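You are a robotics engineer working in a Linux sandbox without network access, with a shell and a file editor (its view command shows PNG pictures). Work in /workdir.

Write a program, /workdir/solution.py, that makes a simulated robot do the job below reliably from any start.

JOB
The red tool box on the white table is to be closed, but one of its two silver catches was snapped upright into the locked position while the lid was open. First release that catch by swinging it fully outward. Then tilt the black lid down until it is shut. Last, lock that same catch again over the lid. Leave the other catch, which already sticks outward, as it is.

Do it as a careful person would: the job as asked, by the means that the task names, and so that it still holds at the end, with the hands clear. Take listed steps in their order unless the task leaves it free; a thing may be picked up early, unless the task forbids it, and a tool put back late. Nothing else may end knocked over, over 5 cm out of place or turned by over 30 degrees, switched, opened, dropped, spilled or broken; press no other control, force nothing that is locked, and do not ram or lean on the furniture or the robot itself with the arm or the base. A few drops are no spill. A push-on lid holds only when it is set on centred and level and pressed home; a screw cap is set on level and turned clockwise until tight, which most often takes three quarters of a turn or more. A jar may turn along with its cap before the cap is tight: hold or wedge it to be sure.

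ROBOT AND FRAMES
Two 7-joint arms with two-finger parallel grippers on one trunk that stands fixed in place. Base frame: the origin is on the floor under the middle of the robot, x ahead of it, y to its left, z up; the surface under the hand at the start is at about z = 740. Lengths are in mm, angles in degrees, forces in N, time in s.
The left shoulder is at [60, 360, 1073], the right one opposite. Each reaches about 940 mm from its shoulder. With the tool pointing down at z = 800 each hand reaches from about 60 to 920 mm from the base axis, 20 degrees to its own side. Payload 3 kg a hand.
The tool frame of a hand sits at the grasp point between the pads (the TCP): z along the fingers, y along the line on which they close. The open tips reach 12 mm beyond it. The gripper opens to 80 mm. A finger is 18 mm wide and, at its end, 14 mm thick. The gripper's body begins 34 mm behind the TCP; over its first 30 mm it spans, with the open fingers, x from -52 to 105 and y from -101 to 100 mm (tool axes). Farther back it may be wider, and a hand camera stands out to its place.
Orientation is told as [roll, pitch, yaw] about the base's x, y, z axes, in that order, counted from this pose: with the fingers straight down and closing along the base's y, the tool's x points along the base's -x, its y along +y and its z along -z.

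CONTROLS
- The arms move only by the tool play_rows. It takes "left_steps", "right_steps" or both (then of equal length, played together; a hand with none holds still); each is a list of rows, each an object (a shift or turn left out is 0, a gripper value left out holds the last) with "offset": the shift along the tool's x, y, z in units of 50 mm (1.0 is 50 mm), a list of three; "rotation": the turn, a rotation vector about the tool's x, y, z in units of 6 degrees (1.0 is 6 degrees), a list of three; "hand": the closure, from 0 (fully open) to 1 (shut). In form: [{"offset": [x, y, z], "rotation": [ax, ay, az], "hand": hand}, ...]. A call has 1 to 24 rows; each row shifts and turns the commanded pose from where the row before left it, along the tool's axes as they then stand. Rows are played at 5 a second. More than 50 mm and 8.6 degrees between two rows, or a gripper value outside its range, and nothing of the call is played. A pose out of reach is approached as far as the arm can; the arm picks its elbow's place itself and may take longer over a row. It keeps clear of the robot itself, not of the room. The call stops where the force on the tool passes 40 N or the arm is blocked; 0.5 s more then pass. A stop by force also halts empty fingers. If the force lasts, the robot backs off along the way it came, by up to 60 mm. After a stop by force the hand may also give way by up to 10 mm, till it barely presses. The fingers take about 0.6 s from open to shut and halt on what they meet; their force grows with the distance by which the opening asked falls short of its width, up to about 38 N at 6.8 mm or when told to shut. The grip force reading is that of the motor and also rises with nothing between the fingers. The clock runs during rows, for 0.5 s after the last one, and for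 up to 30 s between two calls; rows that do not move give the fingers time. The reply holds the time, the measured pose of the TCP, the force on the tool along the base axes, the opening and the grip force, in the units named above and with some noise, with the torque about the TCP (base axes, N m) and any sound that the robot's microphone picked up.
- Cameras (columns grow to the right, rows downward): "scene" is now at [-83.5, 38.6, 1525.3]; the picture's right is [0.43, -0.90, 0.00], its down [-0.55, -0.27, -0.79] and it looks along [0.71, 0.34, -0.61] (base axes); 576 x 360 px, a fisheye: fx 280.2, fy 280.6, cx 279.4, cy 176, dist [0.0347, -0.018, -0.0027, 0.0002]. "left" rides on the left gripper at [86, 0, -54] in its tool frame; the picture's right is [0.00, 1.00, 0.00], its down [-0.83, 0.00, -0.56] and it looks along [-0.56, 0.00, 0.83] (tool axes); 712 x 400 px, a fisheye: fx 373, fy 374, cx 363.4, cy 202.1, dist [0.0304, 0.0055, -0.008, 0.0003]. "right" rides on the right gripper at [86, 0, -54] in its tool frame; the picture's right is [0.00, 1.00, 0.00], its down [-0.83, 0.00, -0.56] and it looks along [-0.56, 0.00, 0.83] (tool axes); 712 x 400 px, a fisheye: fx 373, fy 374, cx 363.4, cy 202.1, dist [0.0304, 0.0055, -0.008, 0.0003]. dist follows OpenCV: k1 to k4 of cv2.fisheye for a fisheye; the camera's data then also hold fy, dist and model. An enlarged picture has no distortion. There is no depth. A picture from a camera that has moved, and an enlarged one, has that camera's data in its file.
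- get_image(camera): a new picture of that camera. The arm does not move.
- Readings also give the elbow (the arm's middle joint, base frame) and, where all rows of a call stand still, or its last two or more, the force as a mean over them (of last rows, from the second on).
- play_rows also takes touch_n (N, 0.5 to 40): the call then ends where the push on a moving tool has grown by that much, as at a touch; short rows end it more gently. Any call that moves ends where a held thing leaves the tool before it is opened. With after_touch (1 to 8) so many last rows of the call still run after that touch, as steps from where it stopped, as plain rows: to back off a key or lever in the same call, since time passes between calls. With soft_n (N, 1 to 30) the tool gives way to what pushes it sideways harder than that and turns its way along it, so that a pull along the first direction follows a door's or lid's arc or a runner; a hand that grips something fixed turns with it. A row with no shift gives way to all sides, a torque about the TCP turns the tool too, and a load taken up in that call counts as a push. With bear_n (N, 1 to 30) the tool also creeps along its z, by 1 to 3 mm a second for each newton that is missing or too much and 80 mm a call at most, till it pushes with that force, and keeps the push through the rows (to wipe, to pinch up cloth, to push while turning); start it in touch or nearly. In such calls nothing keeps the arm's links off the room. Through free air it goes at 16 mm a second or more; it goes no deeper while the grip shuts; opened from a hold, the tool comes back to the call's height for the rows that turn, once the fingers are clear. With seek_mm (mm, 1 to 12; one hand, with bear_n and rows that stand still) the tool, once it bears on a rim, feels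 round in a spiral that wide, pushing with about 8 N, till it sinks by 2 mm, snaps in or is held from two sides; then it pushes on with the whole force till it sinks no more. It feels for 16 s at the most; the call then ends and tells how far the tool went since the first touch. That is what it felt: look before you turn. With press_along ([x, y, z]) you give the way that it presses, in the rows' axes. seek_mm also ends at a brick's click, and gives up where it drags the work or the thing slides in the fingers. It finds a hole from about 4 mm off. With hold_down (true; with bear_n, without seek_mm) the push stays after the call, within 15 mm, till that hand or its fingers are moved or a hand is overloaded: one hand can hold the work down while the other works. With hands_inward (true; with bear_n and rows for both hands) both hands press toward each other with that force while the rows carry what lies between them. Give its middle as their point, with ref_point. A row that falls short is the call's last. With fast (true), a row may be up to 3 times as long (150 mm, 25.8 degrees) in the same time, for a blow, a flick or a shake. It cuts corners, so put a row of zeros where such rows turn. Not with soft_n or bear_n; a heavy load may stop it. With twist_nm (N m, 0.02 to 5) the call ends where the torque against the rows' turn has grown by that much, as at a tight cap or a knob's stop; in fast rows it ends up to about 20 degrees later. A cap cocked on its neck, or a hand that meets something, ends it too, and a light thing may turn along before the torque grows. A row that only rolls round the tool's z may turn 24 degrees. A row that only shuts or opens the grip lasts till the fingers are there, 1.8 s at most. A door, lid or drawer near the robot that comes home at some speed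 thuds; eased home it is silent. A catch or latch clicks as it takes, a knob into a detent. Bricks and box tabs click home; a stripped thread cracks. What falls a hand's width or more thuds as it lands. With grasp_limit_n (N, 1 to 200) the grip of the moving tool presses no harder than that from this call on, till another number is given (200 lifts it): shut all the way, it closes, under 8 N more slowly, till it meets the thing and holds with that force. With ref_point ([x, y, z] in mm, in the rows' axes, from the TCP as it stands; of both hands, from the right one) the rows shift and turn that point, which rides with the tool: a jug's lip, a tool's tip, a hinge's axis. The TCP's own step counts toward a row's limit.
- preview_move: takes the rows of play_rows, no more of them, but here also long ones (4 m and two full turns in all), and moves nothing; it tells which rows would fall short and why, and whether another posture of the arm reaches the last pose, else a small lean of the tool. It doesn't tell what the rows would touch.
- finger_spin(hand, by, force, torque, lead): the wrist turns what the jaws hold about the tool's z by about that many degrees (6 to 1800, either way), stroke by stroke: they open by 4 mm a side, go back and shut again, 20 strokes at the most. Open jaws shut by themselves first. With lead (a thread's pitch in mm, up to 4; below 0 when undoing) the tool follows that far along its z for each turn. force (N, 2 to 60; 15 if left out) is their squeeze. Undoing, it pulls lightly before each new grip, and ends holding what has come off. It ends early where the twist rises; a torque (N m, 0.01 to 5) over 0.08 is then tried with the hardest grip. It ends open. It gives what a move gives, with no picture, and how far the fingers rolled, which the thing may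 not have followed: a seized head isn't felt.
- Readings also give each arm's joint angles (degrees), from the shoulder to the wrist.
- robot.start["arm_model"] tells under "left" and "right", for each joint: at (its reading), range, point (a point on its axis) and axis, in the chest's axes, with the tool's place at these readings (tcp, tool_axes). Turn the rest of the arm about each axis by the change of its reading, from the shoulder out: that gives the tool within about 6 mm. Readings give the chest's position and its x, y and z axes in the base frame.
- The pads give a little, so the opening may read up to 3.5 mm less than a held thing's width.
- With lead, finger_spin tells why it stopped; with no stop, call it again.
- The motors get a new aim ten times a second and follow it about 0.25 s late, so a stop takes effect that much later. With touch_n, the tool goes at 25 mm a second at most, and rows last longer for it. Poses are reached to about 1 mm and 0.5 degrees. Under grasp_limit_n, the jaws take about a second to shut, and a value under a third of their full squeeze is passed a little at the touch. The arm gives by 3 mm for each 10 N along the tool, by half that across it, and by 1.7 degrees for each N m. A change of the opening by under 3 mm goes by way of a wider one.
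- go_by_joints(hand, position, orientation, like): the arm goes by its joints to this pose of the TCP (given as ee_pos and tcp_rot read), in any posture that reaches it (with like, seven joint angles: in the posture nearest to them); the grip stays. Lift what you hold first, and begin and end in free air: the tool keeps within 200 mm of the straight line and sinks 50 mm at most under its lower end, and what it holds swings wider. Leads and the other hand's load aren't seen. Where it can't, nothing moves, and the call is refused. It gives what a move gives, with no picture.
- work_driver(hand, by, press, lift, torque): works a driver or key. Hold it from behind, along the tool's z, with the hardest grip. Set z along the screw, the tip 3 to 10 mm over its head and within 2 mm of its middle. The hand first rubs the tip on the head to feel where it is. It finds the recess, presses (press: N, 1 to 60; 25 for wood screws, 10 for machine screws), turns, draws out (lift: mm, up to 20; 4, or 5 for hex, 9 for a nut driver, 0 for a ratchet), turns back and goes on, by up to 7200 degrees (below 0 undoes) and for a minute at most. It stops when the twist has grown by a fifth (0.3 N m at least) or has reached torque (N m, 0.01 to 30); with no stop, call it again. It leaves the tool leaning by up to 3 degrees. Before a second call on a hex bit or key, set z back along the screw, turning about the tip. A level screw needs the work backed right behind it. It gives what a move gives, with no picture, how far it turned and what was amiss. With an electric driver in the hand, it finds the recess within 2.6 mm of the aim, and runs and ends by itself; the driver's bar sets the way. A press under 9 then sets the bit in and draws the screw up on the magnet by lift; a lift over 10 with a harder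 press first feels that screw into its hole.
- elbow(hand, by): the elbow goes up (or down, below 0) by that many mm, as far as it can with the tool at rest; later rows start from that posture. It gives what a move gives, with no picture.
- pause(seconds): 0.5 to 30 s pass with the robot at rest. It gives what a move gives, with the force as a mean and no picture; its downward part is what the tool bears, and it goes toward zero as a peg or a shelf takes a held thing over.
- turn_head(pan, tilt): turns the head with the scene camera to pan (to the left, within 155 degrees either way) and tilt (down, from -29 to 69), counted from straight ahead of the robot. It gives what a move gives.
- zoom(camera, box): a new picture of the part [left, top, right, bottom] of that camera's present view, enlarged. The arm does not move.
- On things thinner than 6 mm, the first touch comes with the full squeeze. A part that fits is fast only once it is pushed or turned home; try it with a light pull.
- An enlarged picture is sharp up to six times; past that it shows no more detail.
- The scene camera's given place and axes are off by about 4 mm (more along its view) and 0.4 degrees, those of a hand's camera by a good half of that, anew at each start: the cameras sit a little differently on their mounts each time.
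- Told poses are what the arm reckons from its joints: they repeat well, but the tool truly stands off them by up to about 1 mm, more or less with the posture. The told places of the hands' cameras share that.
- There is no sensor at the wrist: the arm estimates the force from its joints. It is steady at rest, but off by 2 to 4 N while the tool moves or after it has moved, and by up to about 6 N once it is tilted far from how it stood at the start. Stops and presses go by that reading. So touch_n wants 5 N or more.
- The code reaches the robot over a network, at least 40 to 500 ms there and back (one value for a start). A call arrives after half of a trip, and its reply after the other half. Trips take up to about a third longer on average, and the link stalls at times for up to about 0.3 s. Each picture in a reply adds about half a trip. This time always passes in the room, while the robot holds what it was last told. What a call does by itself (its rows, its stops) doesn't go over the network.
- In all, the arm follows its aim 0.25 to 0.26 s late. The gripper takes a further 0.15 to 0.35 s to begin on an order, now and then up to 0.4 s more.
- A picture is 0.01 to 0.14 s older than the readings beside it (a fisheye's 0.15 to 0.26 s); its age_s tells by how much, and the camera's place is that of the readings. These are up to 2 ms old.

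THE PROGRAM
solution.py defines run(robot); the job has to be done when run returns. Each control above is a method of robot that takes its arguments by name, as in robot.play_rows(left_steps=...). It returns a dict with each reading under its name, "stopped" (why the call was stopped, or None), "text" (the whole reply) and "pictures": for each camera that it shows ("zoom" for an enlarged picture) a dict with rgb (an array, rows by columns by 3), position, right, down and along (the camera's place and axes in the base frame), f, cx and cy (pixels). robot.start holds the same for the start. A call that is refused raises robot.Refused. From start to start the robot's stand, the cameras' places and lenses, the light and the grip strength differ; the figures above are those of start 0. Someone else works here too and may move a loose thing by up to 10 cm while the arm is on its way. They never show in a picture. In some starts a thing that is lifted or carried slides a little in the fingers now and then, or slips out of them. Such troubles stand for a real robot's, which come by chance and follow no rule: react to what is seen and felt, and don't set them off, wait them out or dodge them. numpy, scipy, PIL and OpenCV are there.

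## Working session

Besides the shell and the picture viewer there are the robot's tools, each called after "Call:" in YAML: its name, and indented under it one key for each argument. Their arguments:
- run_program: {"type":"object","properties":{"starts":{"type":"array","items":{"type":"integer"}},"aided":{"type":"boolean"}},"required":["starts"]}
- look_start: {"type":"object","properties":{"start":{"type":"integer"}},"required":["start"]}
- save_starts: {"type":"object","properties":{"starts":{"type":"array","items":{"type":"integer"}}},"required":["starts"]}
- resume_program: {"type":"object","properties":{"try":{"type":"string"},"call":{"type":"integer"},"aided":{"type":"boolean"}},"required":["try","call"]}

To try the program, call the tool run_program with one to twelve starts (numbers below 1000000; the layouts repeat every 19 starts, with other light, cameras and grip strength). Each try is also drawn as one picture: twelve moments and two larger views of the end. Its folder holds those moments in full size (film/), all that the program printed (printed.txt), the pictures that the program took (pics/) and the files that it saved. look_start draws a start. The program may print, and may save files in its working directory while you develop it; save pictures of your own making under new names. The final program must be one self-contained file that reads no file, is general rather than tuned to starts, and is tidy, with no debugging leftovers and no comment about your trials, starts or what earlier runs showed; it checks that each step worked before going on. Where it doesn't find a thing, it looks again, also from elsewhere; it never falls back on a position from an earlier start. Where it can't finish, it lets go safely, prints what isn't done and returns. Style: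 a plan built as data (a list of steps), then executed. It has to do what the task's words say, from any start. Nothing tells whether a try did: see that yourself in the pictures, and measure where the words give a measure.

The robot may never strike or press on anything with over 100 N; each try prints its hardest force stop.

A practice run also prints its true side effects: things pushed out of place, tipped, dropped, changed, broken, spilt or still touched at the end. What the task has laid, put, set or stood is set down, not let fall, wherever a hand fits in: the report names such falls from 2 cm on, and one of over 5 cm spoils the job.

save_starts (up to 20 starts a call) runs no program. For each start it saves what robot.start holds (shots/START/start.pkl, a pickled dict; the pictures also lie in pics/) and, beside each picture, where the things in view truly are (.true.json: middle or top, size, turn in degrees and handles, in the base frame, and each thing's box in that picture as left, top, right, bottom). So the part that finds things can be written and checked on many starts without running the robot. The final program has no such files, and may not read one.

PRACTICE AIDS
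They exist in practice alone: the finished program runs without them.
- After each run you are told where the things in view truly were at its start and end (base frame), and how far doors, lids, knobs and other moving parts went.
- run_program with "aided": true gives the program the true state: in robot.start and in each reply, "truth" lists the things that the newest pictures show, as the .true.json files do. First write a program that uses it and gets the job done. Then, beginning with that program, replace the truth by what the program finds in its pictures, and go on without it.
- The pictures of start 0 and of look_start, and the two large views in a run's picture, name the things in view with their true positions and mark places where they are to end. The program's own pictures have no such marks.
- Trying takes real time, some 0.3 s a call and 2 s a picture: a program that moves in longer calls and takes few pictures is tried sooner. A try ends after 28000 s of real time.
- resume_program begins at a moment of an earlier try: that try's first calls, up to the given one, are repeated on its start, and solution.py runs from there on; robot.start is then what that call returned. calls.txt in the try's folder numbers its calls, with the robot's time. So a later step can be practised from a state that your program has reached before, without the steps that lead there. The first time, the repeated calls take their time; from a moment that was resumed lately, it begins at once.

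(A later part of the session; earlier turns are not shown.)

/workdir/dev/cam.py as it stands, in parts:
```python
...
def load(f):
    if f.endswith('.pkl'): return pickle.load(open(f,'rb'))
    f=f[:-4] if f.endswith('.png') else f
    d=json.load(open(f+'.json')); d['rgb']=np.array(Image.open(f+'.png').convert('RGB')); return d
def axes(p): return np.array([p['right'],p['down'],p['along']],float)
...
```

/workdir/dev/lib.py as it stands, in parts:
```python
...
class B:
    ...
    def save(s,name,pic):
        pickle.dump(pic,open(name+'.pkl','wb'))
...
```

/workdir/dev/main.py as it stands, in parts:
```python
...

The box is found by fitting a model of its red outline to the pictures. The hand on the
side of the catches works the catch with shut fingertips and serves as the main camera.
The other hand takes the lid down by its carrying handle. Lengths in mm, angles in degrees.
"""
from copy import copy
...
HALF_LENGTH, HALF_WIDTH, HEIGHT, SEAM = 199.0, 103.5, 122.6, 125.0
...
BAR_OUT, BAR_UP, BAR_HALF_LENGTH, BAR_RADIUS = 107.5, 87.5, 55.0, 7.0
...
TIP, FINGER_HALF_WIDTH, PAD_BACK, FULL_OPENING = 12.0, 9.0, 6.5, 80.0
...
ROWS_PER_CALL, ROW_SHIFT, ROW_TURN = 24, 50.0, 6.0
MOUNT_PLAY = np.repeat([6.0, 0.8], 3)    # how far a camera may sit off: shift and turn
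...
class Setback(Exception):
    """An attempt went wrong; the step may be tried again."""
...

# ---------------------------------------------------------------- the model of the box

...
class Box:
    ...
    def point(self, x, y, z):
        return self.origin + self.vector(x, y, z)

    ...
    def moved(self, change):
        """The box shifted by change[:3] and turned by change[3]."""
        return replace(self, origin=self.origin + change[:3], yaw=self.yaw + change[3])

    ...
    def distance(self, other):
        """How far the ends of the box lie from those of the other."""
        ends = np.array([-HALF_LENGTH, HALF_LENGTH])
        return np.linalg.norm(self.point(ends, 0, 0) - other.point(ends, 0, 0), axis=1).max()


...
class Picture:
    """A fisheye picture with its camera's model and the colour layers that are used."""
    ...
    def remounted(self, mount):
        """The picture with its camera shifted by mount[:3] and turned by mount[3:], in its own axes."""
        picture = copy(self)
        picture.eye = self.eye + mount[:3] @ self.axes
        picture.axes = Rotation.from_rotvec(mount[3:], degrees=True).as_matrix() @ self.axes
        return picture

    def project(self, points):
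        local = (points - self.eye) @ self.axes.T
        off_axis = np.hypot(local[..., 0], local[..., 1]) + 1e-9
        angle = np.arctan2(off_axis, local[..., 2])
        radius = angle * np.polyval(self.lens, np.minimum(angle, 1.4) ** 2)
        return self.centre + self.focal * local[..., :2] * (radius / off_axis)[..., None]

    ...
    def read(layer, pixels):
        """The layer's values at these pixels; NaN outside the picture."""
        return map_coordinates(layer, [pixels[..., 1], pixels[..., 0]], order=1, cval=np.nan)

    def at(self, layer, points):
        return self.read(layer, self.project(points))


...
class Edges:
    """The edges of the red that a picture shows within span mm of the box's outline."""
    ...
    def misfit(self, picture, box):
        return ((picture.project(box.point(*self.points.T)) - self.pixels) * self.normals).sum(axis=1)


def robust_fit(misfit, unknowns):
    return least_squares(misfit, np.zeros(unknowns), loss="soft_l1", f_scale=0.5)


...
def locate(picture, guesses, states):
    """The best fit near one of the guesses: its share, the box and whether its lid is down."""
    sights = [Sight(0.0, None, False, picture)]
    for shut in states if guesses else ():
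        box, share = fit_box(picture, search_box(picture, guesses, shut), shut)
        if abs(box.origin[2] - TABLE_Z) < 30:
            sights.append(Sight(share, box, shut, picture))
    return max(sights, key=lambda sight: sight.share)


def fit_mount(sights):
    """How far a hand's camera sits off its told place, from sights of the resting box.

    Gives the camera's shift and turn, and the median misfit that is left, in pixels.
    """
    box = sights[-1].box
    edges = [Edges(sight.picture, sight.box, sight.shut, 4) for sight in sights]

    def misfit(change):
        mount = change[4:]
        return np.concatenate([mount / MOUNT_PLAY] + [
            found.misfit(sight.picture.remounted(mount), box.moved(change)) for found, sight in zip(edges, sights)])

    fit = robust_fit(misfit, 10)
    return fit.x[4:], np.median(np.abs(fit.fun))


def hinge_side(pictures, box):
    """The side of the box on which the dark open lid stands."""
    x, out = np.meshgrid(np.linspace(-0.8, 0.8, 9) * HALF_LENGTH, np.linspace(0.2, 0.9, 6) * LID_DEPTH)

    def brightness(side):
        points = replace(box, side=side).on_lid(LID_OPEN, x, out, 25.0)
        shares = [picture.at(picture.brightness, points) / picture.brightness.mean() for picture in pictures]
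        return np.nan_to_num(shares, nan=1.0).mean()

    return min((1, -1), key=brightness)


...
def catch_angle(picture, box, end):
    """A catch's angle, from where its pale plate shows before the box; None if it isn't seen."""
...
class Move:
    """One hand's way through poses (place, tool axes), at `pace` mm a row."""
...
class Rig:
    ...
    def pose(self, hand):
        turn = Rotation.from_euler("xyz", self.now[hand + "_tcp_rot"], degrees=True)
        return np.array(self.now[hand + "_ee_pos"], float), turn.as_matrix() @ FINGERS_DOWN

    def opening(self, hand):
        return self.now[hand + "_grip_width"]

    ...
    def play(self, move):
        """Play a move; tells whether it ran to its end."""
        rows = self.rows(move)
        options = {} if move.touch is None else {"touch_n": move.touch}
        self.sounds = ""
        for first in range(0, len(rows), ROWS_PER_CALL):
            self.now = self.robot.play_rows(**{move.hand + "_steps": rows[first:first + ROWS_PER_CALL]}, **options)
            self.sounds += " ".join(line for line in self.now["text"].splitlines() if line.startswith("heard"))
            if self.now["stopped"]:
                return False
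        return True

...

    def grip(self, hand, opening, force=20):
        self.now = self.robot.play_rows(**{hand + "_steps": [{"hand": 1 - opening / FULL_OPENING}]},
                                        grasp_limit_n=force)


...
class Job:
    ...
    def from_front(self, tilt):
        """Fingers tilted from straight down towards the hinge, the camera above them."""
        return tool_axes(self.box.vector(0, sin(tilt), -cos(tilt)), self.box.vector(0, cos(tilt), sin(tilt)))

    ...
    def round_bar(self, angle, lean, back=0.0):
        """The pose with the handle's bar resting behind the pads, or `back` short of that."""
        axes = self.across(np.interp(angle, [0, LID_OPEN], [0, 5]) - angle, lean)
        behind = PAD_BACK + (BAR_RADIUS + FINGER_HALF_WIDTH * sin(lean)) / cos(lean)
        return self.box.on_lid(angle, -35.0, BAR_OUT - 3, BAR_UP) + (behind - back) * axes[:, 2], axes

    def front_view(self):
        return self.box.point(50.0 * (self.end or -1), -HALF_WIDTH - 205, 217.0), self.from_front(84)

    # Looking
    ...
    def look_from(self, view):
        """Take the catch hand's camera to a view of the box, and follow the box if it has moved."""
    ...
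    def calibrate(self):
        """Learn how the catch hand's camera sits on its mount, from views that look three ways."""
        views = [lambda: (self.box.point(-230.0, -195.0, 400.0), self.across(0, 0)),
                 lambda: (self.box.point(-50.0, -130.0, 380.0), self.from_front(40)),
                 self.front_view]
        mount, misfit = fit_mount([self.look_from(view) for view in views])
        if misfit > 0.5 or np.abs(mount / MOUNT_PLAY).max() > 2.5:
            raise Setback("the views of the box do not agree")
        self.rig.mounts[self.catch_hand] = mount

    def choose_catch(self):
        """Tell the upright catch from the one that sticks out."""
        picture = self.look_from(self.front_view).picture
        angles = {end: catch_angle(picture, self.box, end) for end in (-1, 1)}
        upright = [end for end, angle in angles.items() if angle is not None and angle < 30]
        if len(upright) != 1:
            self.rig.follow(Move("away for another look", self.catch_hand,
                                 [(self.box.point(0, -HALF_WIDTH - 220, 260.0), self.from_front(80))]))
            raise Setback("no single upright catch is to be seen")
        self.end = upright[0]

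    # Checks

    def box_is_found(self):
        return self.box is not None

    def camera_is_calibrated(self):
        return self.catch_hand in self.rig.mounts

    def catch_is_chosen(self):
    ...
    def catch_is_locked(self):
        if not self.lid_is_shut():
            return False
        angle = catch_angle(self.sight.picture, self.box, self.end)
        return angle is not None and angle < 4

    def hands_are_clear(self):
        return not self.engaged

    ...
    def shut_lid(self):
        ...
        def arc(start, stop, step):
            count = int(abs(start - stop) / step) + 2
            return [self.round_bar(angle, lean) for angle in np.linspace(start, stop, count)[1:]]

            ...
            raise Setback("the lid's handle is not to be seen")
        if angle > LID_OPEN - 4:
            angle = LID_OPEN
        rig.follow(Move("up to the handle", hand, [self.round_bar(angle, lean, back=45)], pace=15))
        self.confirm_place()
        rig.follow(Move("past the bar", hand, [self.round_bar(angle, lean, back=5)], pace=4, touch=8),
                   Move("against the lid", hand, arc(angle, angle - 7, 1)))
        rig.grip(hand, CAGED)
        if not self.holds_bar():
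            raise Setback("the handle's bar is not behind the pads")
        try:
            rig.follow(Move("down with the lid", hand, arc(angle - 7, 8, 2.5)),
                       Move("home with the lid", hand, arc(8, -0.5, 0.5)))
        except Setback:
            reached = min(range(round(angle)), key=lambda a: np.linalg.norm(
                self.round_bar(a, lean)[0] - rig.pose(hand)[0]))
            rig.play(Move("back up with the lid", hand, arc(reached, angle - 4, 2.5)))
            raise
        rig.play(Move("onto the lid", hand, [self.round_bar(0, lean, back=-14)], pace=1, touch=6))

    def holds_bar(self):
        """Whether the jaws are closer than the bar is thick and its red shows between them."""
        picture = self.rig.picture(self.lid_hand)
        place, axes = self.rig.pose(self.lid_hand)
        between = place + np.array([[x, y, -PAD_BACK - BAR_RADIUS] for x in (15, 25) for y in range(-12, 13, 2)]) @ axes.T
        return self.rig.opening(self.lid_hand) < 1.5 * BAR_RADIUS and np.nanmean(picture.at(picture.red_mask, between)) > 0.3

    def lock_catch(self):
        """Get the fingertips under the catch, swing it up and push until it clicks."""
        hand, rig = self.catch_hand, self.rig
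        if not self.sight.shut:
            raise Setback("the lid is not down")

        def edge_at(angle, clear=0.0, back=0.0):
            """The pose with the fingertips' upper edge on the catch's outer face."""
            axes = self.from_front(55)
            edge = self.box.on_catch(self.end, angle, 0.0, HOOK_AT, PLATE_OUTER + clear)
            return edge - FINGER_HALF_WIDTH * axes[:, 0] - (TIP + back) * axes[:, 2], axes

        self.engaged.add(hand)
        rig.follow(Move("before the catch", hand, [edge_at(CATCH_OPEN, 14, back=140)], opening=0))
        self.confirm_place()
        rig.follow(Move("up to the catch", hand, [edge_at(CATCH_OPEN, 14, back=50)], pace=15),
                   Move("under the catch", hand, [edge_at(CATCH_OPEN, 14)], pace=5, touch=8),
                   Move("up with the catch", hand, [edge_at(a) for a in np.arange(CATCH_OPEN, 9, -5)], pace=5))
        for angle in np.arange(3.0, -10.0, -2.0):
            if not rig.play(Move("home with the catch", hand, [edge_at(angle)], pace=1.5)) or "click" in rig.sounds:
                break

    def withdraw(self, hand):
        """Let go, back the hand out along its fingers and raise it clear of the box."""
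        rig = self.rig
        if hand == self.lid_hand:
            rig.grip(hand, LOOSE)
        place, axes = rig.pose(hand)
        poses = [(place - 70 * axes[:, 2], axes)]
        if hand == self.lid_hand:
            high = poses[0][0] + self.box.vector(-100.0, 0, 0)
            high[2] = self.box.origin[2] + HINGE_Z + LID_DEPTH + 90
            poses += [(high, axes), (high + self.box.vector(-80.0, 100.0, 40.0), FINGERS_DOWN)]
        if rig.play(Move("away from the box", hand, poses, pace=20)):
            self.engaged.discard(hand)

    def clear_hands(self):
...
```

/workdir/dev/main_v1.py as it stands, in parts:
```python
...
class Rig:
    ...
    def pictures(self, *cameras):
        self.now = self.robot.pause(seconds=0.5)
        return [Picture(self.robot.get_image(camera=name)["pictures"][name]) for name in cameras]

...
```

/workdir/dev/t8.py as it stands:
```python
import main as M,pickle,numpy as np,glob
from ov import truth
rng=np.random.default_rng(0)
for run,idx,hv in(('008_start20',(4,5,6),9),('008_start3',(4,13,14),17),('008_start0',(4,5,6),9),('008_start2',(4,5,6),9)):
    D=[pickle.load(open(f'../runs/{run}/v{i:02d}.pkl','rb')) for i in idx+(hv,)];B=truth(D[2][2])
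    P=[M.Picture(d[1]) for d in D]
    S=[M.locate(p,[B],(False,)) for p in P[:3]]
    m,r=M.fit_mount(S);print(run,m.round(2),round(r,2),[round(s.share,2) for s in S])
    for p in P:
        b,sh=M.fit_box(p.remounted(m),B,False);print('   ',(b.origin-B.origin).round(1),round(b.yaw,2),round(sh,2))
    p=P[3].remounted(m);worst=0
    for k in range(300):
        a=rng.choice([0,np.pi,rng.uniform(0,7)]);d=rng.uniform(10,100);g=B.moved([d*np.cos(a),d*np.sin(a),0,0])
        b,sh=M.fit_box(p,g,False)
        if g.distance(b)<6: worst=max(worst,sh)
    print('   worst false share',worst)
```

```bash
cd /workdir; grep -v picture runs/009_start3/log.txt | cut -c1-175; for s in 0 20 2; do grep -E "mount|catch -?1|  lid |grip 6|heard|STOP" runs/009_start$s/log.txt | cut -c1-110 | tr -s ' ' | tr '\n' ';'; echo; echo; done
```

```text
        fit [ -80.   -0. 1520.] open [758.4 -48.  737.3] -0.29 1.0
        fit [ 473.  140. 1262.] open [752.1 -76.5 735.2] 0.16 0.5
        fit [ 331. -307. 1361.] open [741.6 -52.2 743.8] 0.15 0.89
 10.6 to look at the box     [527.6, -241.0, 1137.5] F [-0.2, 1.8, -1.2] w 0.0   [0.0, 105.0, '-'] ([750.0, 56.0, 864.0], 'pivot')
        fit [ 442. -241. 1193.] open [742.1 -51.1 744.3] 0.36 0.89
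        fit [ 442. -241. 1193.] shut [742.9 -49.9 739.8] 0.43 0.5
 16.2 to look at the box     [693.4, -183.1, 1124.0] F [-0.2, 1.9, -0.5] w 0.0   [0.0, 105.0, 80.0] ([750.0, -53.0, 801.0], 0.0, 0)
        fit [ 693. -152. 1222.] open [748.4 -47.6 747.9] 0.4 0.98
        fit [ 693. -152. 1222.] shut [637.  -40.6 972.4] -2.41 0.0
 20.9 to look at the box     [701.2, -356.3, 964.8] F [0.4, 2.0, -2.6] w 0.0   [0.0, 105.0, 80.0] ([750.0, 56.0, 864.0], 'pivot')
        fit [ 700. -400. 1057.] open [748.6 -53.7 748.3] 0.54 0.99
        fit [ 700. -400. 1057.] shut [748.2 -53.6 748.1] 0.43 0.59
        mount [ 1.73  1.63  6.5   0.21  0.1  -0.2 ] 0.23
        fit [ 702. -396. 1052.] open [749.3 -50.4 741.1] 0.24 0.99
        fit [ 702. -396. 1052.] shut [749.1 -50.6 741.1] 0.21 0.59
        catch -1 0.5
        catch 1 79.5
        fit [ 702. -396. 1052.] open [749.4 -50.5 741.1] 0.31 0.99
        fit [ 702. -396. 1052.] shut [749.3 -50.5 740.9] 0.27 0.59
        catch -1 0.5
 31.3 close to the catch     [589.0, -131.2, 947.5] F [-0.1, 0.4, -2.2] w 0.0   [0.0, 105.0, 80.0] ([750.0, -53.0, 801.0], 0.0, 0)
        fit [ 508. -129.  999.] open [749.  -48.5 740.4] 0.04 0.97
 35.0 over the catch         [637.3, -131.7, 926.7] F [-1.0, 1.9, -0.7] w 0.0   [0.0, 105.0, 80.0] ([750.0, -53.0, 801.0], 0.0, 0)
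 37.5 behind the catch       [638.5, -131.8, 887.4] F [-1.4, 1.5, 0.3] w 0.0   [0.0, 105.0, 80.0] ([750.0, -53.0, 801.0], 0.0, 0)
 42.2 out with the catch     [637.1, -200.4, 870.0] F [0.6, 2.3, -0.6] w 0.0   [60.2, 105.0, 80.0] ([750.0, -53.0, 801.0], 0.0, 0)
 45.2 down to the catch's st [638.3, -200.6, 854.0] F [-1.0, 1.1, 1.1] w 0.0 STOP stopped in row 11 (right hand): the force on the tool changed by as mu  [80.0, 105.0, 80.0] (
 46.9 away from the box      [638.3, -200.8, 923.7] F [-0.4, 1.8, -1.1] w 0.0   [80.0, 105.0, 80.0] ([750.0, -53.0, 801.0], 0.0, 0)
 51.0 to look at the box     [701.1, -359.4, 957.4] F [0.2, 2.0, -2.3] w 0.0   [80.0, 105.0, '-'] ([750.0, 56.0, 864.0], 'pivot')
        fit [ 702. -401. 1043.] open [749.3 -50.6 741.1] 0.34 1.0
        fit [ 702. -401. 1043.] shut [749.2 -50.7 741.2] 0.31 0.59
        catch -1 79.5
        fit [ 702. -401. 1043.] open [749.3 -50.6 741.1] 0.37 1.0
        fit [ 702. -401. 1043.] shut [749.2 -50.7 741.1] 0.34 0.59
        lid None
 59.2 behind the lid         [691.2, 284.9, 922.6] F [0.6, -0.5, -3.2] w 36.4   [80.0, 105.0, '-'] ([750.0, 56.0, 864.0], 'pivot')
        fit [ 702. -401. 1043.] open [749.3 -50.5 741.3] 0.32 0.99
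        lid 105.0
 65.4 up to the handle       [707.2, 197.3, 939.2] F [0.0, -1.1, -3.0] w 36.4   [80.0, 105.0, '-'] ([750.0, 56.0, 864.0], 'pivot')
        fit [ 702. -401. 1043.] open [749.3 -50.4 741.3] 0.29 0.99
 70.5 past the bar           [714.1, 158.6, 944.1] F [0.0, -0.8, -2.8] w 36.4   [80.0, 105.0, '-'] ([750.0, 56.0, 864.0], 'pivot')
 73.0 against the lid        [715.9, 143.6, 957.9] F [0.6, 2.7, -4.8] w 36.4   [80.0, 99.4, '-'] ([750.0, 56.0, 864.0], 'pivot')
 76.5 grip 6.0 [716.3, 143.9, 957.4] F [0.5, 2.3, -0.6] w 5.0 0.4  [80.0, 101.0, '-'] ([750.0, 55.0, 864.0], 'pivot')
 87.7 down with the lid      [716.9, -38.4, 950.3] F [-0.3, -0.3, -5.8] w 5.0   [80.0, 7.2, 80.0] ([750.0, -54.0, 801.0], 0.0, 0)
 92.2 home with the lid      [717.4, -47.9, 937.8] F [-1.6, 1.1, -4.3] w 5.0   [80.0, -0.0, 80.0] ([750.0, -54.0, 801.0], 0.0, 0)
 95.4 onto the lid           [718.7, -48.5, 933.0] F [0.8, 1.8, 0.6] w 5.0 STOP stopped in row 12 (left hand): the force on the tool changed by as muc  [80.0, -0.0, 80.0] ([75
 97.1 grip 36.0 [718.7, -48.5, 933.1] F [-0.3, 1.2, 0.5] w 36.0 0.0  [80.0, -0.0, 80.0] ([750.0, -54.0, 801.0], 0.0, 0)
102.2 away from the box      [525.5, 51.9, 1205.1] F [-1.1, -0.6, -1.4] w 36.0   [80.0, -0.0, 80.0] ([750.0, -54.0, 801.0], 0.0, 0)
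        fit [ 702. -401. 1043.] open [749.2 -51.6 740.7] 0.36 0.42
        fit [ 702. -401. 1043.] shut [749.4 -51.8 741.1] 0.39 0.82
        lid 0.75
        fit [ 702. -401. 1043.] open [749.1 -51.7 740.9] 0.39 0.43
        fit [ 702. -401. 1043.] shut [749.2 -51.8 741.2] 0.4 0.83
        lid 0.75
        catch -1 79.5
108.1 before the catch       [639.7, -340.4, 896.1] F [1.5, 2.1, -0.8] w 0.0   [80.0, -0.0, 80.0] ([750.0, -54.0, 801.0], 0.0, 0)
        fit [ 641. -334.  992.] shut [748.9 -50.2 738. ] 0.25 0.73
112.5 up to the catch        [637.7, -266.4, 844.0] F [0.4, 1.8, -0.6] w 0.0   [80.0, -0.0, '-'] ([750.0, 55.0, 864.0], 'pivot')
115.5 under the catch        [638.5, -224.6, 816.0] F [-0.1, 2.3, -1.2] w 0.0   [80.0, -0.0, 80.0] ([750.0, -54.0, 801.0], 0.0, 0)
119.8 up with the catch      [638.3, -195.6, 878.1] F [1.4, 0.3, -1.6] w 0.0   [10.6, -0.0, 80.0] ([750.0, -54.0, 801.0], 0.0, 0)
121.7 home with the catch    [638.1, -189.1, 880.3] F [1.0, 1.1, -1.5] w 0.0  heard: click [0.1, -0.0, 80.0] ([750.0, -54.0, 801.0], 0.0, 0)
123.3 away from the box      [638.0, -246.0, 920.7] F [0.3, 1.9, -2.2] w 0.0   [0.1, -0.0, 80.0] ([750.0, -54.0, 801.0], 0.0, 0)
126.0 to look at the box     [701.8, -360.5, 957.8] F [0.8, 1.0, -1.7] w 0.0   [0.1, -0.0, 80.0] ([750.0, 55.0, 864.0], 'pivot')
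        fit [ 703. -402. 1044.] open [749.3 -51.9 740.6] 0.35 0.43
        fit [ 703. -402. 1044.] shut [749.4 -52.  741.1] 0.34 0.82
        lid 0.5
        catch -1 2.5
 mount [-1.63 1.96 -0.75 -0.26 0.22 0.2 ] 0.24; catch -1 2.0; catch 1 80.5; catch -1 2.0; 40.9 down to the catch's st [690.1, -100.6, 853.6] F [0.1, -0.5, 1.3] w 0.0 STOP stopped in row 12 (right han; catch -1 80.5; lid None; lid 105.5; 69.5 grip 6.0 [769.6, 243.1, 956.7] F [1.7, 2.7, -3.6] w 11.2 1.3 [80.0, 100.0, '-'] ([800.0, 155.0, 864.0],; 87.2 onto the lid [770.4, 50.9, 933.1] F [-0.6, 0.3, 0.9] w 6.4 STOP stopped in row 10 (left hand):; lid 0.75; lid 0.75; catch -1 80.5;111.3 home with the catch [689.5, -90.6, 879.3] F [-1.2, 0.3, 0.7] w 0.0 heard: click [0.1, -0.0, 80.0] ([; lid 0.75; catch -1 2.0;

 mount [ 1.18 -0.55 -6.23 -0.08 -0.16 0.03] 0.23; catch -1 2.5; catch 1 81.0; catch -1 2.5; 38.2 down to the catch's st [638.7, -152.7, 853.7] F [-0.7, -1.1, 0.9] w 0.0 STOP stopped in row 12 (right ha; catch -1 81.0; lid None; lid 107.0; 64.7 grip 6.0 [715.1, 194.0, 957.5] F [1.7, 5.5, -2.1] w 9.9 0.1 [80.0, 101.2, '-'] ([750.0, 105.0, 864.0], ; 82.1 onto the lid [714.6, 1.2, 931.7] F [-0.3, 0.0, -0.9] w 7.3 STOP stopped in row 13 (left hand):; lid 1.0; lid 1.0; catch -1 81.0;103.3 home with the catch [637.9, -140.8, 880.0] F [-1.0, -2.1, -0.9] w 0.0 heard: click [0.1, -0.0, 80.0]; lid 1.25; catch -1 1.5;

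 mount [-1.08 0.82 1.36 0.25 0.19 -0.13] 0.23; catch -1 0.5; catch 1 80.5; catch -1 0.5; 37.3 down to the catch's st [587.8, -201.4, 854.0] F [-0.5, -1.1, 0.3] w 0.0 STOP stopped in row 12 (right ha; catch -1 80.5; lid None; lid 106.25; 62.5 grip 6.0 [663.7, 144.9, 958.5] F [-1.7, 4.4, 2.2] w 5.9 0.4 [80.0, 101.6, '-'] ([700.0, 55.0, 864.0], '; 79.6 onto the lid [665.0, -48.7, 931.6] F [1.3, -1.1, 1.0] w 5.8 STOP stopped in row 11 (left hand); lid 0.75; lid 1.0; catch -1 80.5;101.7 home with the catch [588.9, -189.3, 880.6] F [3.0, -0.1, 1.6] w 0.0 heard: click [0.1, -0.0, 80.0] (; lid 1.0; catch -1 1.5;
```

View /workdir/runs/009_start3/film.png

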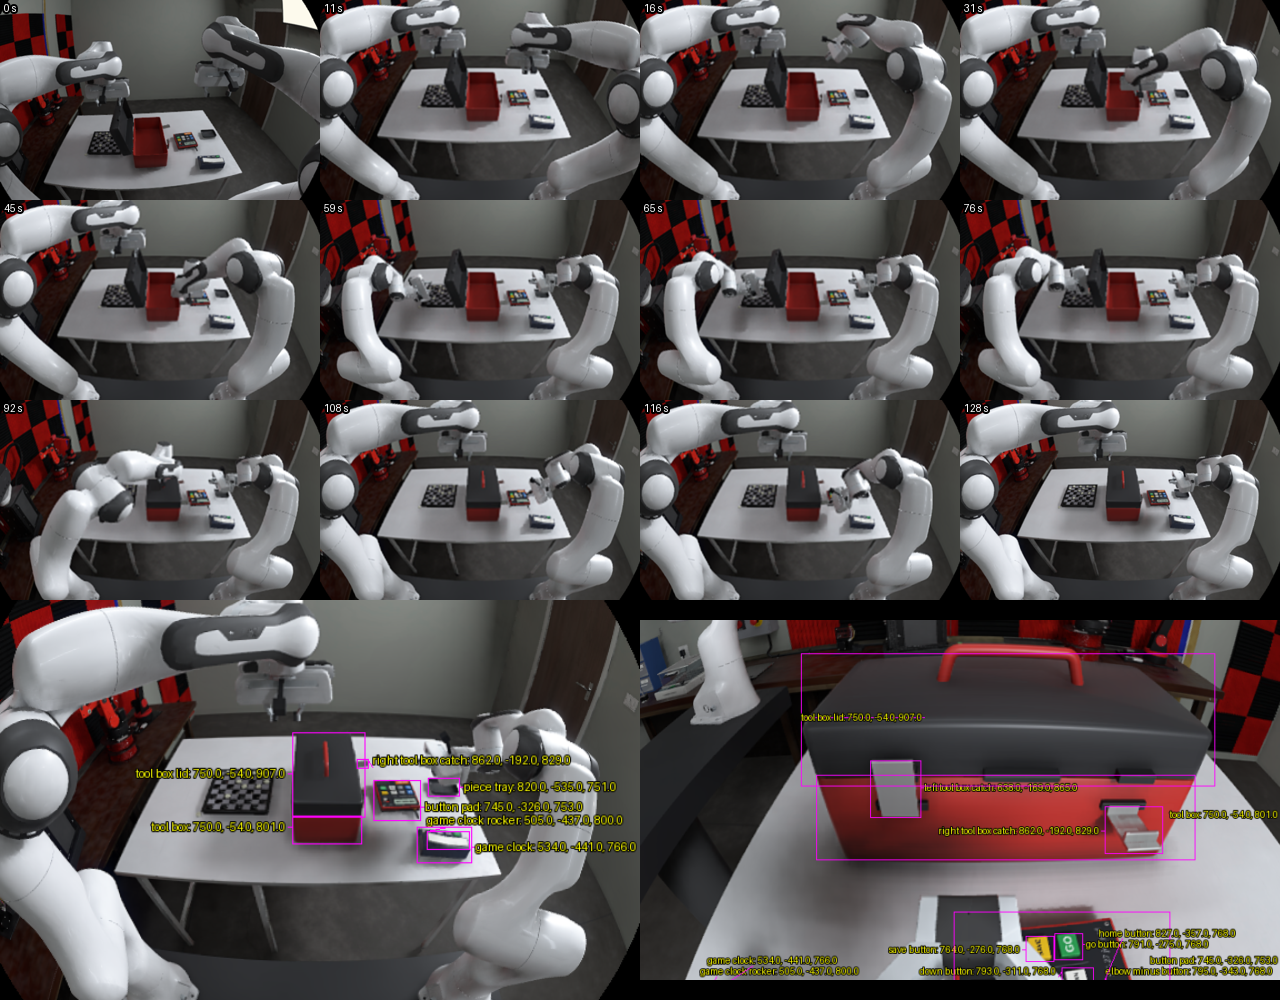

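```bash
cd /workdir/dev; cat > t10.py <<'EOF'
import main as M,pickle,numpy as np,glob,sys
from scipy.spatial.transform import Rotation
from PIL import Image
ims=[]
for run in sorted(glob.glob(sys.argv[1])):
    D=[pickle.load(open(f,'rb')) for f in sorted(glob.glob(run+'/v*.pkl'))]
    c,d,tr,rd=[x for x in D if x[0]=='left'][-1]
    p=M.Picture(d);place=np.array(rd['left_ee_pos']);axes=Rotation.from_euler('xyz',rd['left_tcp_rot'],degrees=True).as_matrix()@M.FINGERS_DOWN
    between = place + np.array([[x, y, -13.5] for x in (15, 25) for y in range(-12, 13, 2)]) @ axes.T
    print(run,rd['left_grip_width'],rd['left_gripper_force'],np.nanmean(p.at(p.red_mask,between)).round(2),p.at(p.redness,between)[:13].round(2))
    im=d['rgb'].copy()
    for u in p.project(between).round().astype(int): im[u[1]-1:u[1]+2,u[0]-1:u[0]+2]=(0,255,0)
    ims.append(im[150:,200:520])
ims+= [np.zeros_like(ims[0])]*(-len(ims)%4)
Image.fromarray(np.vstack([np.hstack(ims[i:i+4]) for i in range(0,len(ims),4)])).save('v.png')
EOF
python t10.py '../runs/009_*'; grep -h "shut \[" ../runs/009_*/log.txt | grep -E " 9[0-9][0-9]\.\] shut"
```

```text
../runs/009_start0 6.4 0.2 0.64 [0.1  0.13 0.24 0.43 0.52 0.56 0.57 0.57 0.61 0.58 0.52 0.5  0.27]
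../runs/009_start2 5.9 0.7 0.48 [0.14 0.13 0.26 0.31 0.28 0.19 0.19 0.58 0.59 0.61 0.62 0.61 0.61]
../runs/009_start20 8.6 0.1 0.5 [0.11 0.12 0.26 0.28 0.23 0.29 0.47 0.45 0.52 0.6  0.6  0.61 0.59]
../runs/009_start3 5.0 0.1 0.49 [ 0.07  0.06  0.18  0.17  0.47  0.48  0.53  0.55  0.55  0.5   0.48  0.25
 -0.01]
        fit [ 689. -239.  997.] shut [800.8  47.4 737. ] -0.04 0.69
        fit [ 588. -335.  997.] shut [698.7 -49.3 737.7] 0.08 0.74
        fit [ 641. -334.  992.] shut [748.9 -50.2 738. ] 0.25 0.73
```

View /workdir/dev/v.png

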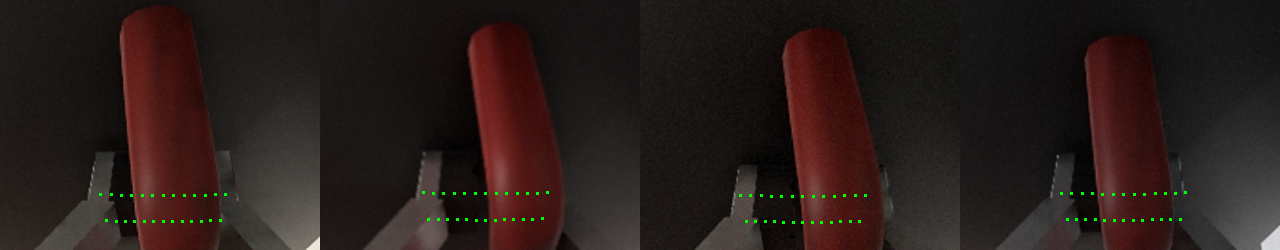

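```bash
cd /workdir/dev; python - <<'EOF'
s=open('main.py').read()
def rep(a,b):
    global s
    assert s.count(a)==1,a
    s=s.replace(a,b)
def between(a,b,new):
    global s
    i=s.index(a);j=s.index(b,i);s=s[:i]+new+s[j:]
rep('''        """How far the ends of the box lie from those of the other."""
        ends = np.array([-HALF_LENGTH, HALF_LENGTH])
        return np.linalg.norm(self.point(ends, 0, 0) - other.point(ends, 0, 0), axis=1).max()''',
'''        """How far along the table the ends of the box lie from those of the other."""
        ends = np.array([-HALF_LENGTH, HALF_LENGTH])
        return np.linalg.norm((self.point(ends, 0, 0) - other.point(ends, 0, 0))[:, :2], axis=1).max()''')
between('def fit_mount(','def hinge_side(','''def fit_mount(sights):
    """How a hand's camera sits off its told place, from sights of the resting box.

    Gives the camera's shift and turn, and the misfit left in the worst sight, in pixels.
    """
    edges = [Edges(sight.picture, sight.box, sight.shut, 4) for sight in sights]

    def misfits(change):
        box, mount = sights[-1].box.moved(change[:4]), change[4:]
        return [found.misfit(sight.picture.remounted(mount), box) for found, sight in zip(edges, sights)]

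    fit = robust_fit(lambda change: np.concatenate(misfits(change) + [change[4:] / MOUNT_PLAY]), 10)
    return fit.x[4:], max(np.median(np.abs(misfit)) for misfit in misfits(fit.x))


''')
rep('if misfit > 0.5 or','if misfit > 0.7 or')
rep('"""The best fit near one of the guesses: its share, the box and whether its lid is down."""','"""The best sight of the box near one of the guesses; states tells if its lid may be down."""')
between('    def grip(self','# ------','''    def grip(self, hand, opening):
        rows = [{"hand": 1 - opening / FULL_OPENING}] * 5
        self.now = self.robot.play_rows(**{hand + "_steps": rows}, grasp_limit_n=20)


''')
rep('''            self.now = self.robot.play_rows(**{move.hand + "_steps": rows[first:first + ROWS_PER_CALL]}, **options)
''','''            steps = {move.hand + "_steps": rows[first:first + ROWS_PER_CALL]}
            self.now = self.robot.play_rows(**steps, **options)
''')
rep('''    def front_view(self):
        return self.box.point(50.0 * (self.end or -1), -HALF_WIDTH - 205, 217.0), self.from_front(84)
''','''    def front_view(self, end=None):
        """The pose that shows both catches and the lid's seam, from nearer to one end."""
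        return self.box.point(50.0 * (end or self.end or -1), -HALF_WIDTH - 205, 217.0), self.from_front(84)
''')
between('    def choose_catch(self','    # Checks','''    def choose_catch(self):
        """Tell the upright catch from the one that sticks out."""
        for nearer in (-1, 1):
            picture = self.look_from(lambda: self.front_view(nearer)).picture
            angles = {end: catch_angle(picture, self.box, end) for end in (-1, 1)}
            upright = [end for end, angle in angles.items() if angle is not None and angle < 30]
            if len(upright) == 1:
                self.end = upright[0]
                return
        raise Setback("no single upright catch is to be seen")

''')
rep("return angle is not None and angle < 4\n","return angle is not None and angle < 5\n")
between('    def holds_bar(self','    def lock_catch(','')
rep('''    def hands_are_clear(self):''','''    def bar_is_caged(self):
        """Whether the jaws are closer than the bar is thick and its red shows behind the pads."""
        picture = self.rig.picture(self.lid_hand)
        place, axes = self.rig.pose(self.lid_hand)
        behind = np.array([[20.0, y, -PAD_BACK - BAR_RADIUS] for y in range(-12, 13, 2)])
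        red = np.nan_to_num(picture.at(picture.red_mask, place + behind @ axes.T)).mean()
        return self.rig.opening(self.lid_hand) < 1.5 * BAR_RADIUS and red > 0.25

    def hands_are_clear(self):''')
rep("if not self.holds_bar():","if not self.bar_is_caged():")
rep('''arc(angle - 7, 8, 2.5)),
                       Move("home with the lid", hand, arc(8, -0.5, 0.5)))''','''arc(angle - 7, 8, 2.5), touch=18),
                       Move("home with the lid", hand, arc(8, -0.5, 0.5), touch=12))''')
rep('''            reached = min(range(round(angle)), key=lambda a: np.linalg.norm(
                self.round_bar(a, lean)[0] - rig.pose(hand)[0]))
''','''            place = rig.pose(hand)[0]
            reached = min(np.arange(angle), key=lambda a: np.linalg.norm(self.round_bar(a, lean)[0] - place))
''')
rep('''            if not rig.play(Move("home with the catch", hand, [edge_at(angle)], pace=1.5)) or "click" in rig.sounds:
                break
''','''            arrived = rig.play(Move("home with the catch", hand, [edge_at(angle)], pace=1.5))
            if not arrived or "click" in rig.sounds:
                break
''')
rep('''        if rig.play(Move("away from the box", hand, poses, pace=20)):
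            self.engaged.discard(hand)
''','''        if not rig.play(Move("away from the box", hand, poses, pace=20)):
            raise Setback(f"the {hand} hand is not clear of the box")
        self.engaged.discard(hand)
''')
rep('''The box is found by fitting a model of its red outline to the pictures. The hand on the
side of the catches works the catch with shut fingertips and serves as the main camera.
The other hand takes the lid down by its carrying handle. Lengths in mm, angles in degrees.''',
'''The box is found by fitting a model of its red outline to the pictures. The hand on the
side of the catches works the catch with shut fingertips; its camera, calibrated on the box
itself, does the measuring. The other hand takes the lid down by its carrying handle.
Lengths are in mm, angles in degrees.''')
open('main.py','w').write(s)
EOF
awk 'length>112{print FILENAME": "FNR": "length}' main.py; python -m pyflakes main.py 2>&1 | head; sed -n '/^class Job/,$p' main.py; python t8.py | grep start
```

```text
python3.13: No module named pyflakes
class Job:
    """What is known about the box, and the actions and checks that the plan is made of."""

    def __init__(self, robot):
        self.rig = Rig(robot)
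        self.box = None
        self.sight = None                # the newest sight of the whole box
        self.end = None                  # the end of the box whose catch is worked: -1 or 1
        self.engaged = set()             # hands that are close to the box

    @property
    def catch_hand(self):
        return "right" if self.box.side > 0 else "left"

    @property
    def lid_hand(self):
        return "left" if self.box.side > 0 else "right"

    # Poses

    def from_front(self, tilt):
        """Fingers tilted from straight down towards the hinge, the camera above them."""
        return tool_axes(self.box.vector(0, sin(tilt), -cos(tilt)), self.box.vector(0, cos(tilt), sin(tilt)))

    def across(self, tilt, lean):
        """Jaws across the box, tilted towards the hinge, the wrist leaning to the robot."""
        z = self.box.vector(sin(lean), cos(lean) * sin(tilt), -cos(lean) * cos(tilt))
        return tool_axes(z, self.box.vector(-1.0, 0, 0))

    def least_lean(self, hand, poses_at, most):
        """The least lean with which the arm reaches the poses with ease."""
        for lean in range(0, most, 5):
            wrists = np.array([place - WRIST_BACK * axes[:, 2] for place, axes in poses_at(lean)])
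            if np.linalg.norm(wrists - self.rig.shoulder(hand), axis=1).max() < EASY_REACH:
                return lean
        return most

    def round_bar(self, angle, lean, back=0.0):
        """The pose with the handle's bar resting behind the pads, or `back` short of that."""
        axes = self.across(np.interp(angle, [0, LID_OPEN], [0, 5]) - angle, lean)
        behind = PAD_BACK + (BAR_RADIUS + FINGER_HALF_WIDTH * sin(lean)) / cos(lean)
        return self.box.on_lid(angle, -35.0, BAR_OUT - 3, BAR_UP) + (behind - back) * axes[:, 2], axes

    def front_view(self, end=None):
        """The pose that shows both catches and the lid's seam, from nearer to one end."""
        return self.box.point(50.0 * (end or self.end or -1), -HALF_WIDTH - 205, 217.0), self.from_front(84)

    # Looking

    def look_round(self, attempt):
        """Pictures of the whole table, each attempt from elsewhere."""
        if attempt:
            for hand in ("left", "right"):
                place = self.rig.shoulder(hand) * [1, 0.7, 1] + [480 - 60 * attempt, 0, 220]
                self.rig.follow(Move("up for a wider view", hand, [(place, FINGERS_DOWN)]))
        self.rig.now = self.rig.robot.turn_head(pan=(0, 0, 35, -35)[attempt], tilt=42)
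        return [self.rig.picture(camera) for camera in ("scene", "left", "right")]

    def find_box(self):
        """Find the box anywhere on the table."""
        for attempt in range(4):
            pictures = self.look_round(attempt)
            states = (False,) if self.box is None else (False, True)
            sights = [locate(picture, [Box(place, yaw) for place in red_places(picture)
                                       for yaw in np.arange(-60.0, 61.0, 6.0)], states) for picture in pictures]
            sight = max(sights, key=lambda sight: sight.share)
            if sight.share > GOOD_SHARE:
                side = hinge_side(pictures, sight.box) if self.box is None else self.box.side
                self.box = replace(sight.box, side=side)
                return
        raise Setback("the tool box is not to be seen")

    def look(self, states):
        """Seek the box near its last place with the catch hand's camera."""
        guesses = [self.box.moved([0, 0, 0, turn]) for turn in np.arange(-30.0, 31.0, 6.0)]
        return locate(self.rig.picture(self.catch_hand), guesses, states)

    def look_from(self, view):
        """Take the catch hand's camera to a view of the box, and follow the box if it has moved."""
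        hand = self.catch_hand
        for _ in range(ATTEMPTS):
            if np.linalg.norm(view()[0] - self.rig.pose(hand)[0]) > 15:
                self.rig.follow(Move("to look at the box", hand, [view()], opening=0))
            sight = self.look((False, True))
            if sight.share < GOOD_SHARE:
                self.find_box()
                continue
            moved = self.box.distance(sight.box)
            self.box, self.sight = sight.box, sight
            if moved < 30:
                return sight
        raise Setback("no steady view of the box")

    def confirm_place(self):
        """A last look with the catch hand's camera, just before a hand goes in."""
        sight = self.look((self.sight.shut,))
        if sight.share < GOOD_SHARE or self.box.distance(sight.box) > 7:
            raise Setback("the box is no longer where it was seen")

    def calibrate(self):
        """Learn how the catch hand's camera sits on its mount, from views that look three ways."""
        views = [lambda: (self.box.point(-230.0, -195.0, 400.0), self.across(0, 0)),
                 lambda: (self.box.point(-50.0, -130.0, 380.0), self.from_front(40)),
                 self.front_view]
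        mount, misfit = fit_mount([self.look_from(view) for view in views])
        if misfit > 0.7 or np.abs(mount / MOUNT_PLAY).max() > 2.5:
            raise Setback("the views of the box do not agree")
        self.rig.mounts[self.catch_hand] = mount

    def choose_catch(self):
        """Tell the upright catch from the one that sticks out."""
        for nearer in (-1, 1):
            picture = self.look_from(lambda: self.front_view(nearer)).picture
            angles = {end: catch_angle(picture, self.box, end) for end in (-1, 1)}
            upright = [end for end, angle in angles.items() if angle is not None and angle < 30]
            if len(upright) == 1:
                self.end = upright[0]
                return
        raise Setback("no single upright catch is to be seen")

    # Checks

    def box_is_found(self):
        return self.box is not None

    def camera_is_calibrated(self):
        return self.catch_hand in self.rig.mounts

    def catch_is_chosen(self):
        return self.end is not None

    def catch_is_out(self):
        angle = catch_angle(self.look_from(self.front_view).picture, self.box, self.end)
        return angle is not None and angle > CATCH_OPEN - 5

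    def lid_is_shut(self):
        sight = self.look_from(self.front_view)
        angle = lid_angle(sight.picture, self.box)
        return sight.shut and angle is not None and angle < 2.5

    def catch_is_locked(self):
        if not self.lid_is_shut():
            return False
        angle = catch_angle(self.sight.picture, self.box, self.end)
        return angle is not None and angle < 5

    def bar_is_caged(self):
        """Whether the jaws are closer than the bar is thick and its red shows behind the pads."""
        picture = self.rig.picture(self.lid_hand)
        place, axes = self.rig.pose(self.lid_hand)
        behind = np.array([[20.0, y, -PAD_BACK - BAR_RADIUS] for y in range(-12, 13, 2)])
        red = np.nan_to_num(picture.at(picture.red_mask, place + behind @ axes.T)).mean()
        return self.rig.opening(self.lid_hand) < 1.5 * BAR_RADIUS and red > 0.25

    def hands_are_clear(self):
        return not self.engaged

    # Actions

    def release_catch(self):
        """Draw the catch outward with the fingertips, then press it down to its stop."""
        hand, rig = self.catch_hand, self.rig
        if self.sight.shut:
            raise Setback("the lid lies on the catch")

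        def tip(out, up, lean, along=0.0):
            drop = TIP * cos(lean) + (FINGER_HALF_WIDTH - 2) * sin(lean)
            place = self.box.point(self.end * CATCH_X + along, CATCH_Y - out, CATCH_Z + up + drop)
            return place, self.across(0, lean)

        lean = self.least_lean(hand, lambda lean: [tip(-26, 85, lean)], 30)
        self.engaged.add(hand)
        rig.follow(Move("close to the catch", hand, [tip(-26, 100, lean, along=-50)], opening=0))
        self.confirm_place()
        rig.follow(Move("over the catch", hand, [tip(-26, 80, lean)], pace=15),
                   Move("behind the catch", hand, [tip(-26, 41, lean)], pace=5, touch=8),
                   Move("out with the catch", hand, [tip(18, 41, lean), tip(42, 24, lean)], pace=4))
        stop = HOOK_AT * cos(CATCH_OPEN) + 1
        rig.play(Move("down to the catch's stop", hand, [tip(44, stop - 7, lean)], pace=2, touch=6))

    def shut_lid(self):
        """Close the fingers under the handle's bar and take the lid down along its arc.

        The bar lies loose behind the pads: it cannot get out, yet it has play, so the light
        box is neither lifted nor dragged.
        """
        hand, rig = self.lid_hand, self.rig
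        if self.sight.shut:
            raise Setback("the lid is down but not home")
        lean = self.least_lean(hand, lambda lean: [self.round_bar(a, lean) for a in (0, LID_OPEN)], 15)

        def arc(start, stop, step):
            count = int(abs(start - stop) / step) + 2
            return [self.round_bar(angle, lean) for angle in np.linspace(start, stop, count)[1:]]

        ready = self.round_bar(LID_OPEN, lean, back=135)
        over = ready[0] + self.box.vector(-40.0, 0, 230.0), self.across(-35, lean)
        self.engaged.add(hand)
        rig.follow(Move("behind the lid", hand, [over, ready], opening=LOOSE))
        self.confirm_place()
        angle = lid_angle(rig.picture(hand), self.box)
        if angle is None or angle < LID_BALANCE:
            raise Setback("the lid's handle is not to be seen")
        if angle > LID_OPEN - 4:
            angle = LID_OPEN
        rig.follow(Move("up to the handle", hand, [self.round_bar(angle, lean, back=45)], pace=15))
        self.confirm_place()
        rig.follow(Move("past the bar", hand, [self.round_bar(angle, lean, back=5)], pace=4, touch=8),
                   Move("against the lid", hand, arc(angle, angle - 7, 1)))
        rig.grip(hand, CAGED)
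        if not self.bar_is_caged():
            raise Setback("the handle's bar is not behind the pads")
        try:
            rig.follow(Move("down with the lid", hand, arc(angle - 7, 8, 2.5), touch=18),
                       Move("home with the lid", hand, arc(8, -0.5, 0.5), touch=12))
        except Setback:
            place = rig.pose(hand)[0]
            reached = min(np.arange(angle), key=lambda a: np.linalg.norm(self.round_bar(a, lean)[0] - place))
            rig.play(Move("back up with the lid", hand, arc(reached, angle - 4, 2.5)))
            raise
        rig.play(Move("onto the lid", hand, [self.round_bar(0, lean, back=-14)], pace=1, touch=6))

    def lock_catch(self):
        """Get the fingertips under the catch, swing it up and push until it clicks."""
        hand, rig = self.catch_hand, self.rig
        if not self.sight.shut:
            raise Setback("the lid is not down")

        def edge_at(angle, clear=0.0, back=0.0):
            """The pose with the fingertips' upper edge on the catch's outer face."""
            axes = self.from_front(55)
            edge = self.box.on_catch(self.end, angle, 0.0, HOOK_AT, PLATE_OUTER + clear)
            return edge - FINGER_HALF_WIDTH * axes[:, 0] - (TIP + back) * axes[:, 2], axes

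        self.engaged.add(hand)
        rig.follow(Move("before the catch", hand, [edge_at(CATCH_OPEN, 14, back=140)], opening=0))
        self.confirm_place()
        rig.follow(Move("up to the catch", hand, [edge_at(CATCH_OPEN, 14, back=50)], pace=15),
                   Move("under the catch", hand, [edge_at(CATCH_OPEN, 14)], pace=5, touch=8),
                   Move("up with the catch", hand, [edge_at(a) for a in np.arange(CATCH_OPEN, 9, -5)], pace=5))
        for angle in np.arange(3.0, -10.0, -2.0):
            arrived = rig.play(Move("home with the catch", hand, [edge_at(angle)], pace=1.5))
            if not arrived or "click" in rig.sounds:
                break

    def withdraw(self, hand):
        """Let go, back the hand out along its fingers and raise it clear of the box."""
        rig = self.rig
        if hand == self.lid_hand:
            rig.grip(hand, LOOSE)
        place, axes = rig.pose(hand)
        poses = [(place - 70 * axes[:, 2], axes)]
        if hand == self.lid_hand:
            high = poses[0][0] + self.box.vector(-100.0, 0, 0)
            high[2] = self.box.origin[2] + HINGE_Z + LID_DEPTH + 90
            poses += [(high, axes), (high + self.box.vector(-80.0, 100.0, 40.0), FINGERS_DOWN)]
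        if not rig.play(Move("away from the box", hand, poses, pace=20)):
            raise Setback(f"the {hand} hand is not clear of the box")
        self.engaged.discard(hand)

    def clear_hands(self):
        for hand in sorted(self.engaged):
            self.withdraw(hand)


# ---------------------------------------------------------------- the plan

@dataclass(frozen=True)
class Step:
    name: str
    action: Callable
    check: Callable


PLAN = [
    Step("find the tool box", Job.find_box, Job.box_is_found),
    Step("calibrate the hand's camera on it", Job.calibrate, Job.camera_is_calibrated),
    Step("pick out the upright catch", Job.choose_catch, Job.catch_is_chosen),
    Step("swing that catch fully outward", Job.release_catch, Job.catch_is_out),
    Step("tilt the lid down until it is shut", Job.shut_lid, Job.lid_is_shut),
    Step("lock that catch over the lid", Job.lock_catch, Job.catch_is_locked),
    Step("take the hands clear", Job.clear_hands, Job.hands_are_clear),
]


def carry_out(step, job, refused):
    """Act and check in turn until the check holds; tells whether it did."""
    for attempts_left in range(ATTEMPTS, -1, -1):
        try:
            job.clear_hands()
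            if step.check(job):
                return True
            if attempts_left:
                step.action(job)
        except (Setback, refused) as trouble:
            print(f"{step.name}: {trouble}")
    return False


def run(robot):
    job = Job(robot)
    for index, step in enumerate(PLAN):
        if not carry_out(step, job, robot.Refused):
            print("Not done: " + "; ".join(rest.name for rest in PLAN[index:]))
            return
        print(f"Done: {step.name}")
008_start20 [ 1.39 -1.49 -6.74  0.07 -0.08  0.1 ] 0.29 [np.float64(0.81), np.float64(1.0), np.float64(1.0)]
008_start3 [ 0.99  2.99  6.26  0.03  0.08 -0.19] 0.29 [np.float64(0.8), np.float64(0.98), np.float64(0.99)]
008_start0 [-1.62  1.17 -0.08 -0.15  0.21  0.2 ] 0.26 [np.float64(0.82), np.float64(0.98), np.float64(1.0)]
008_start2 [-0.78  1.21  0.83  0.23  0.24 -0.13] 0.28 [np.float64(0.79), np.float64(0.99), np.float64(0.99)]
```

```bash
cd /workdir; cat dev/main.py dev/log.py > solution.py; python -c "import solution"
```

```text
(no output)
```

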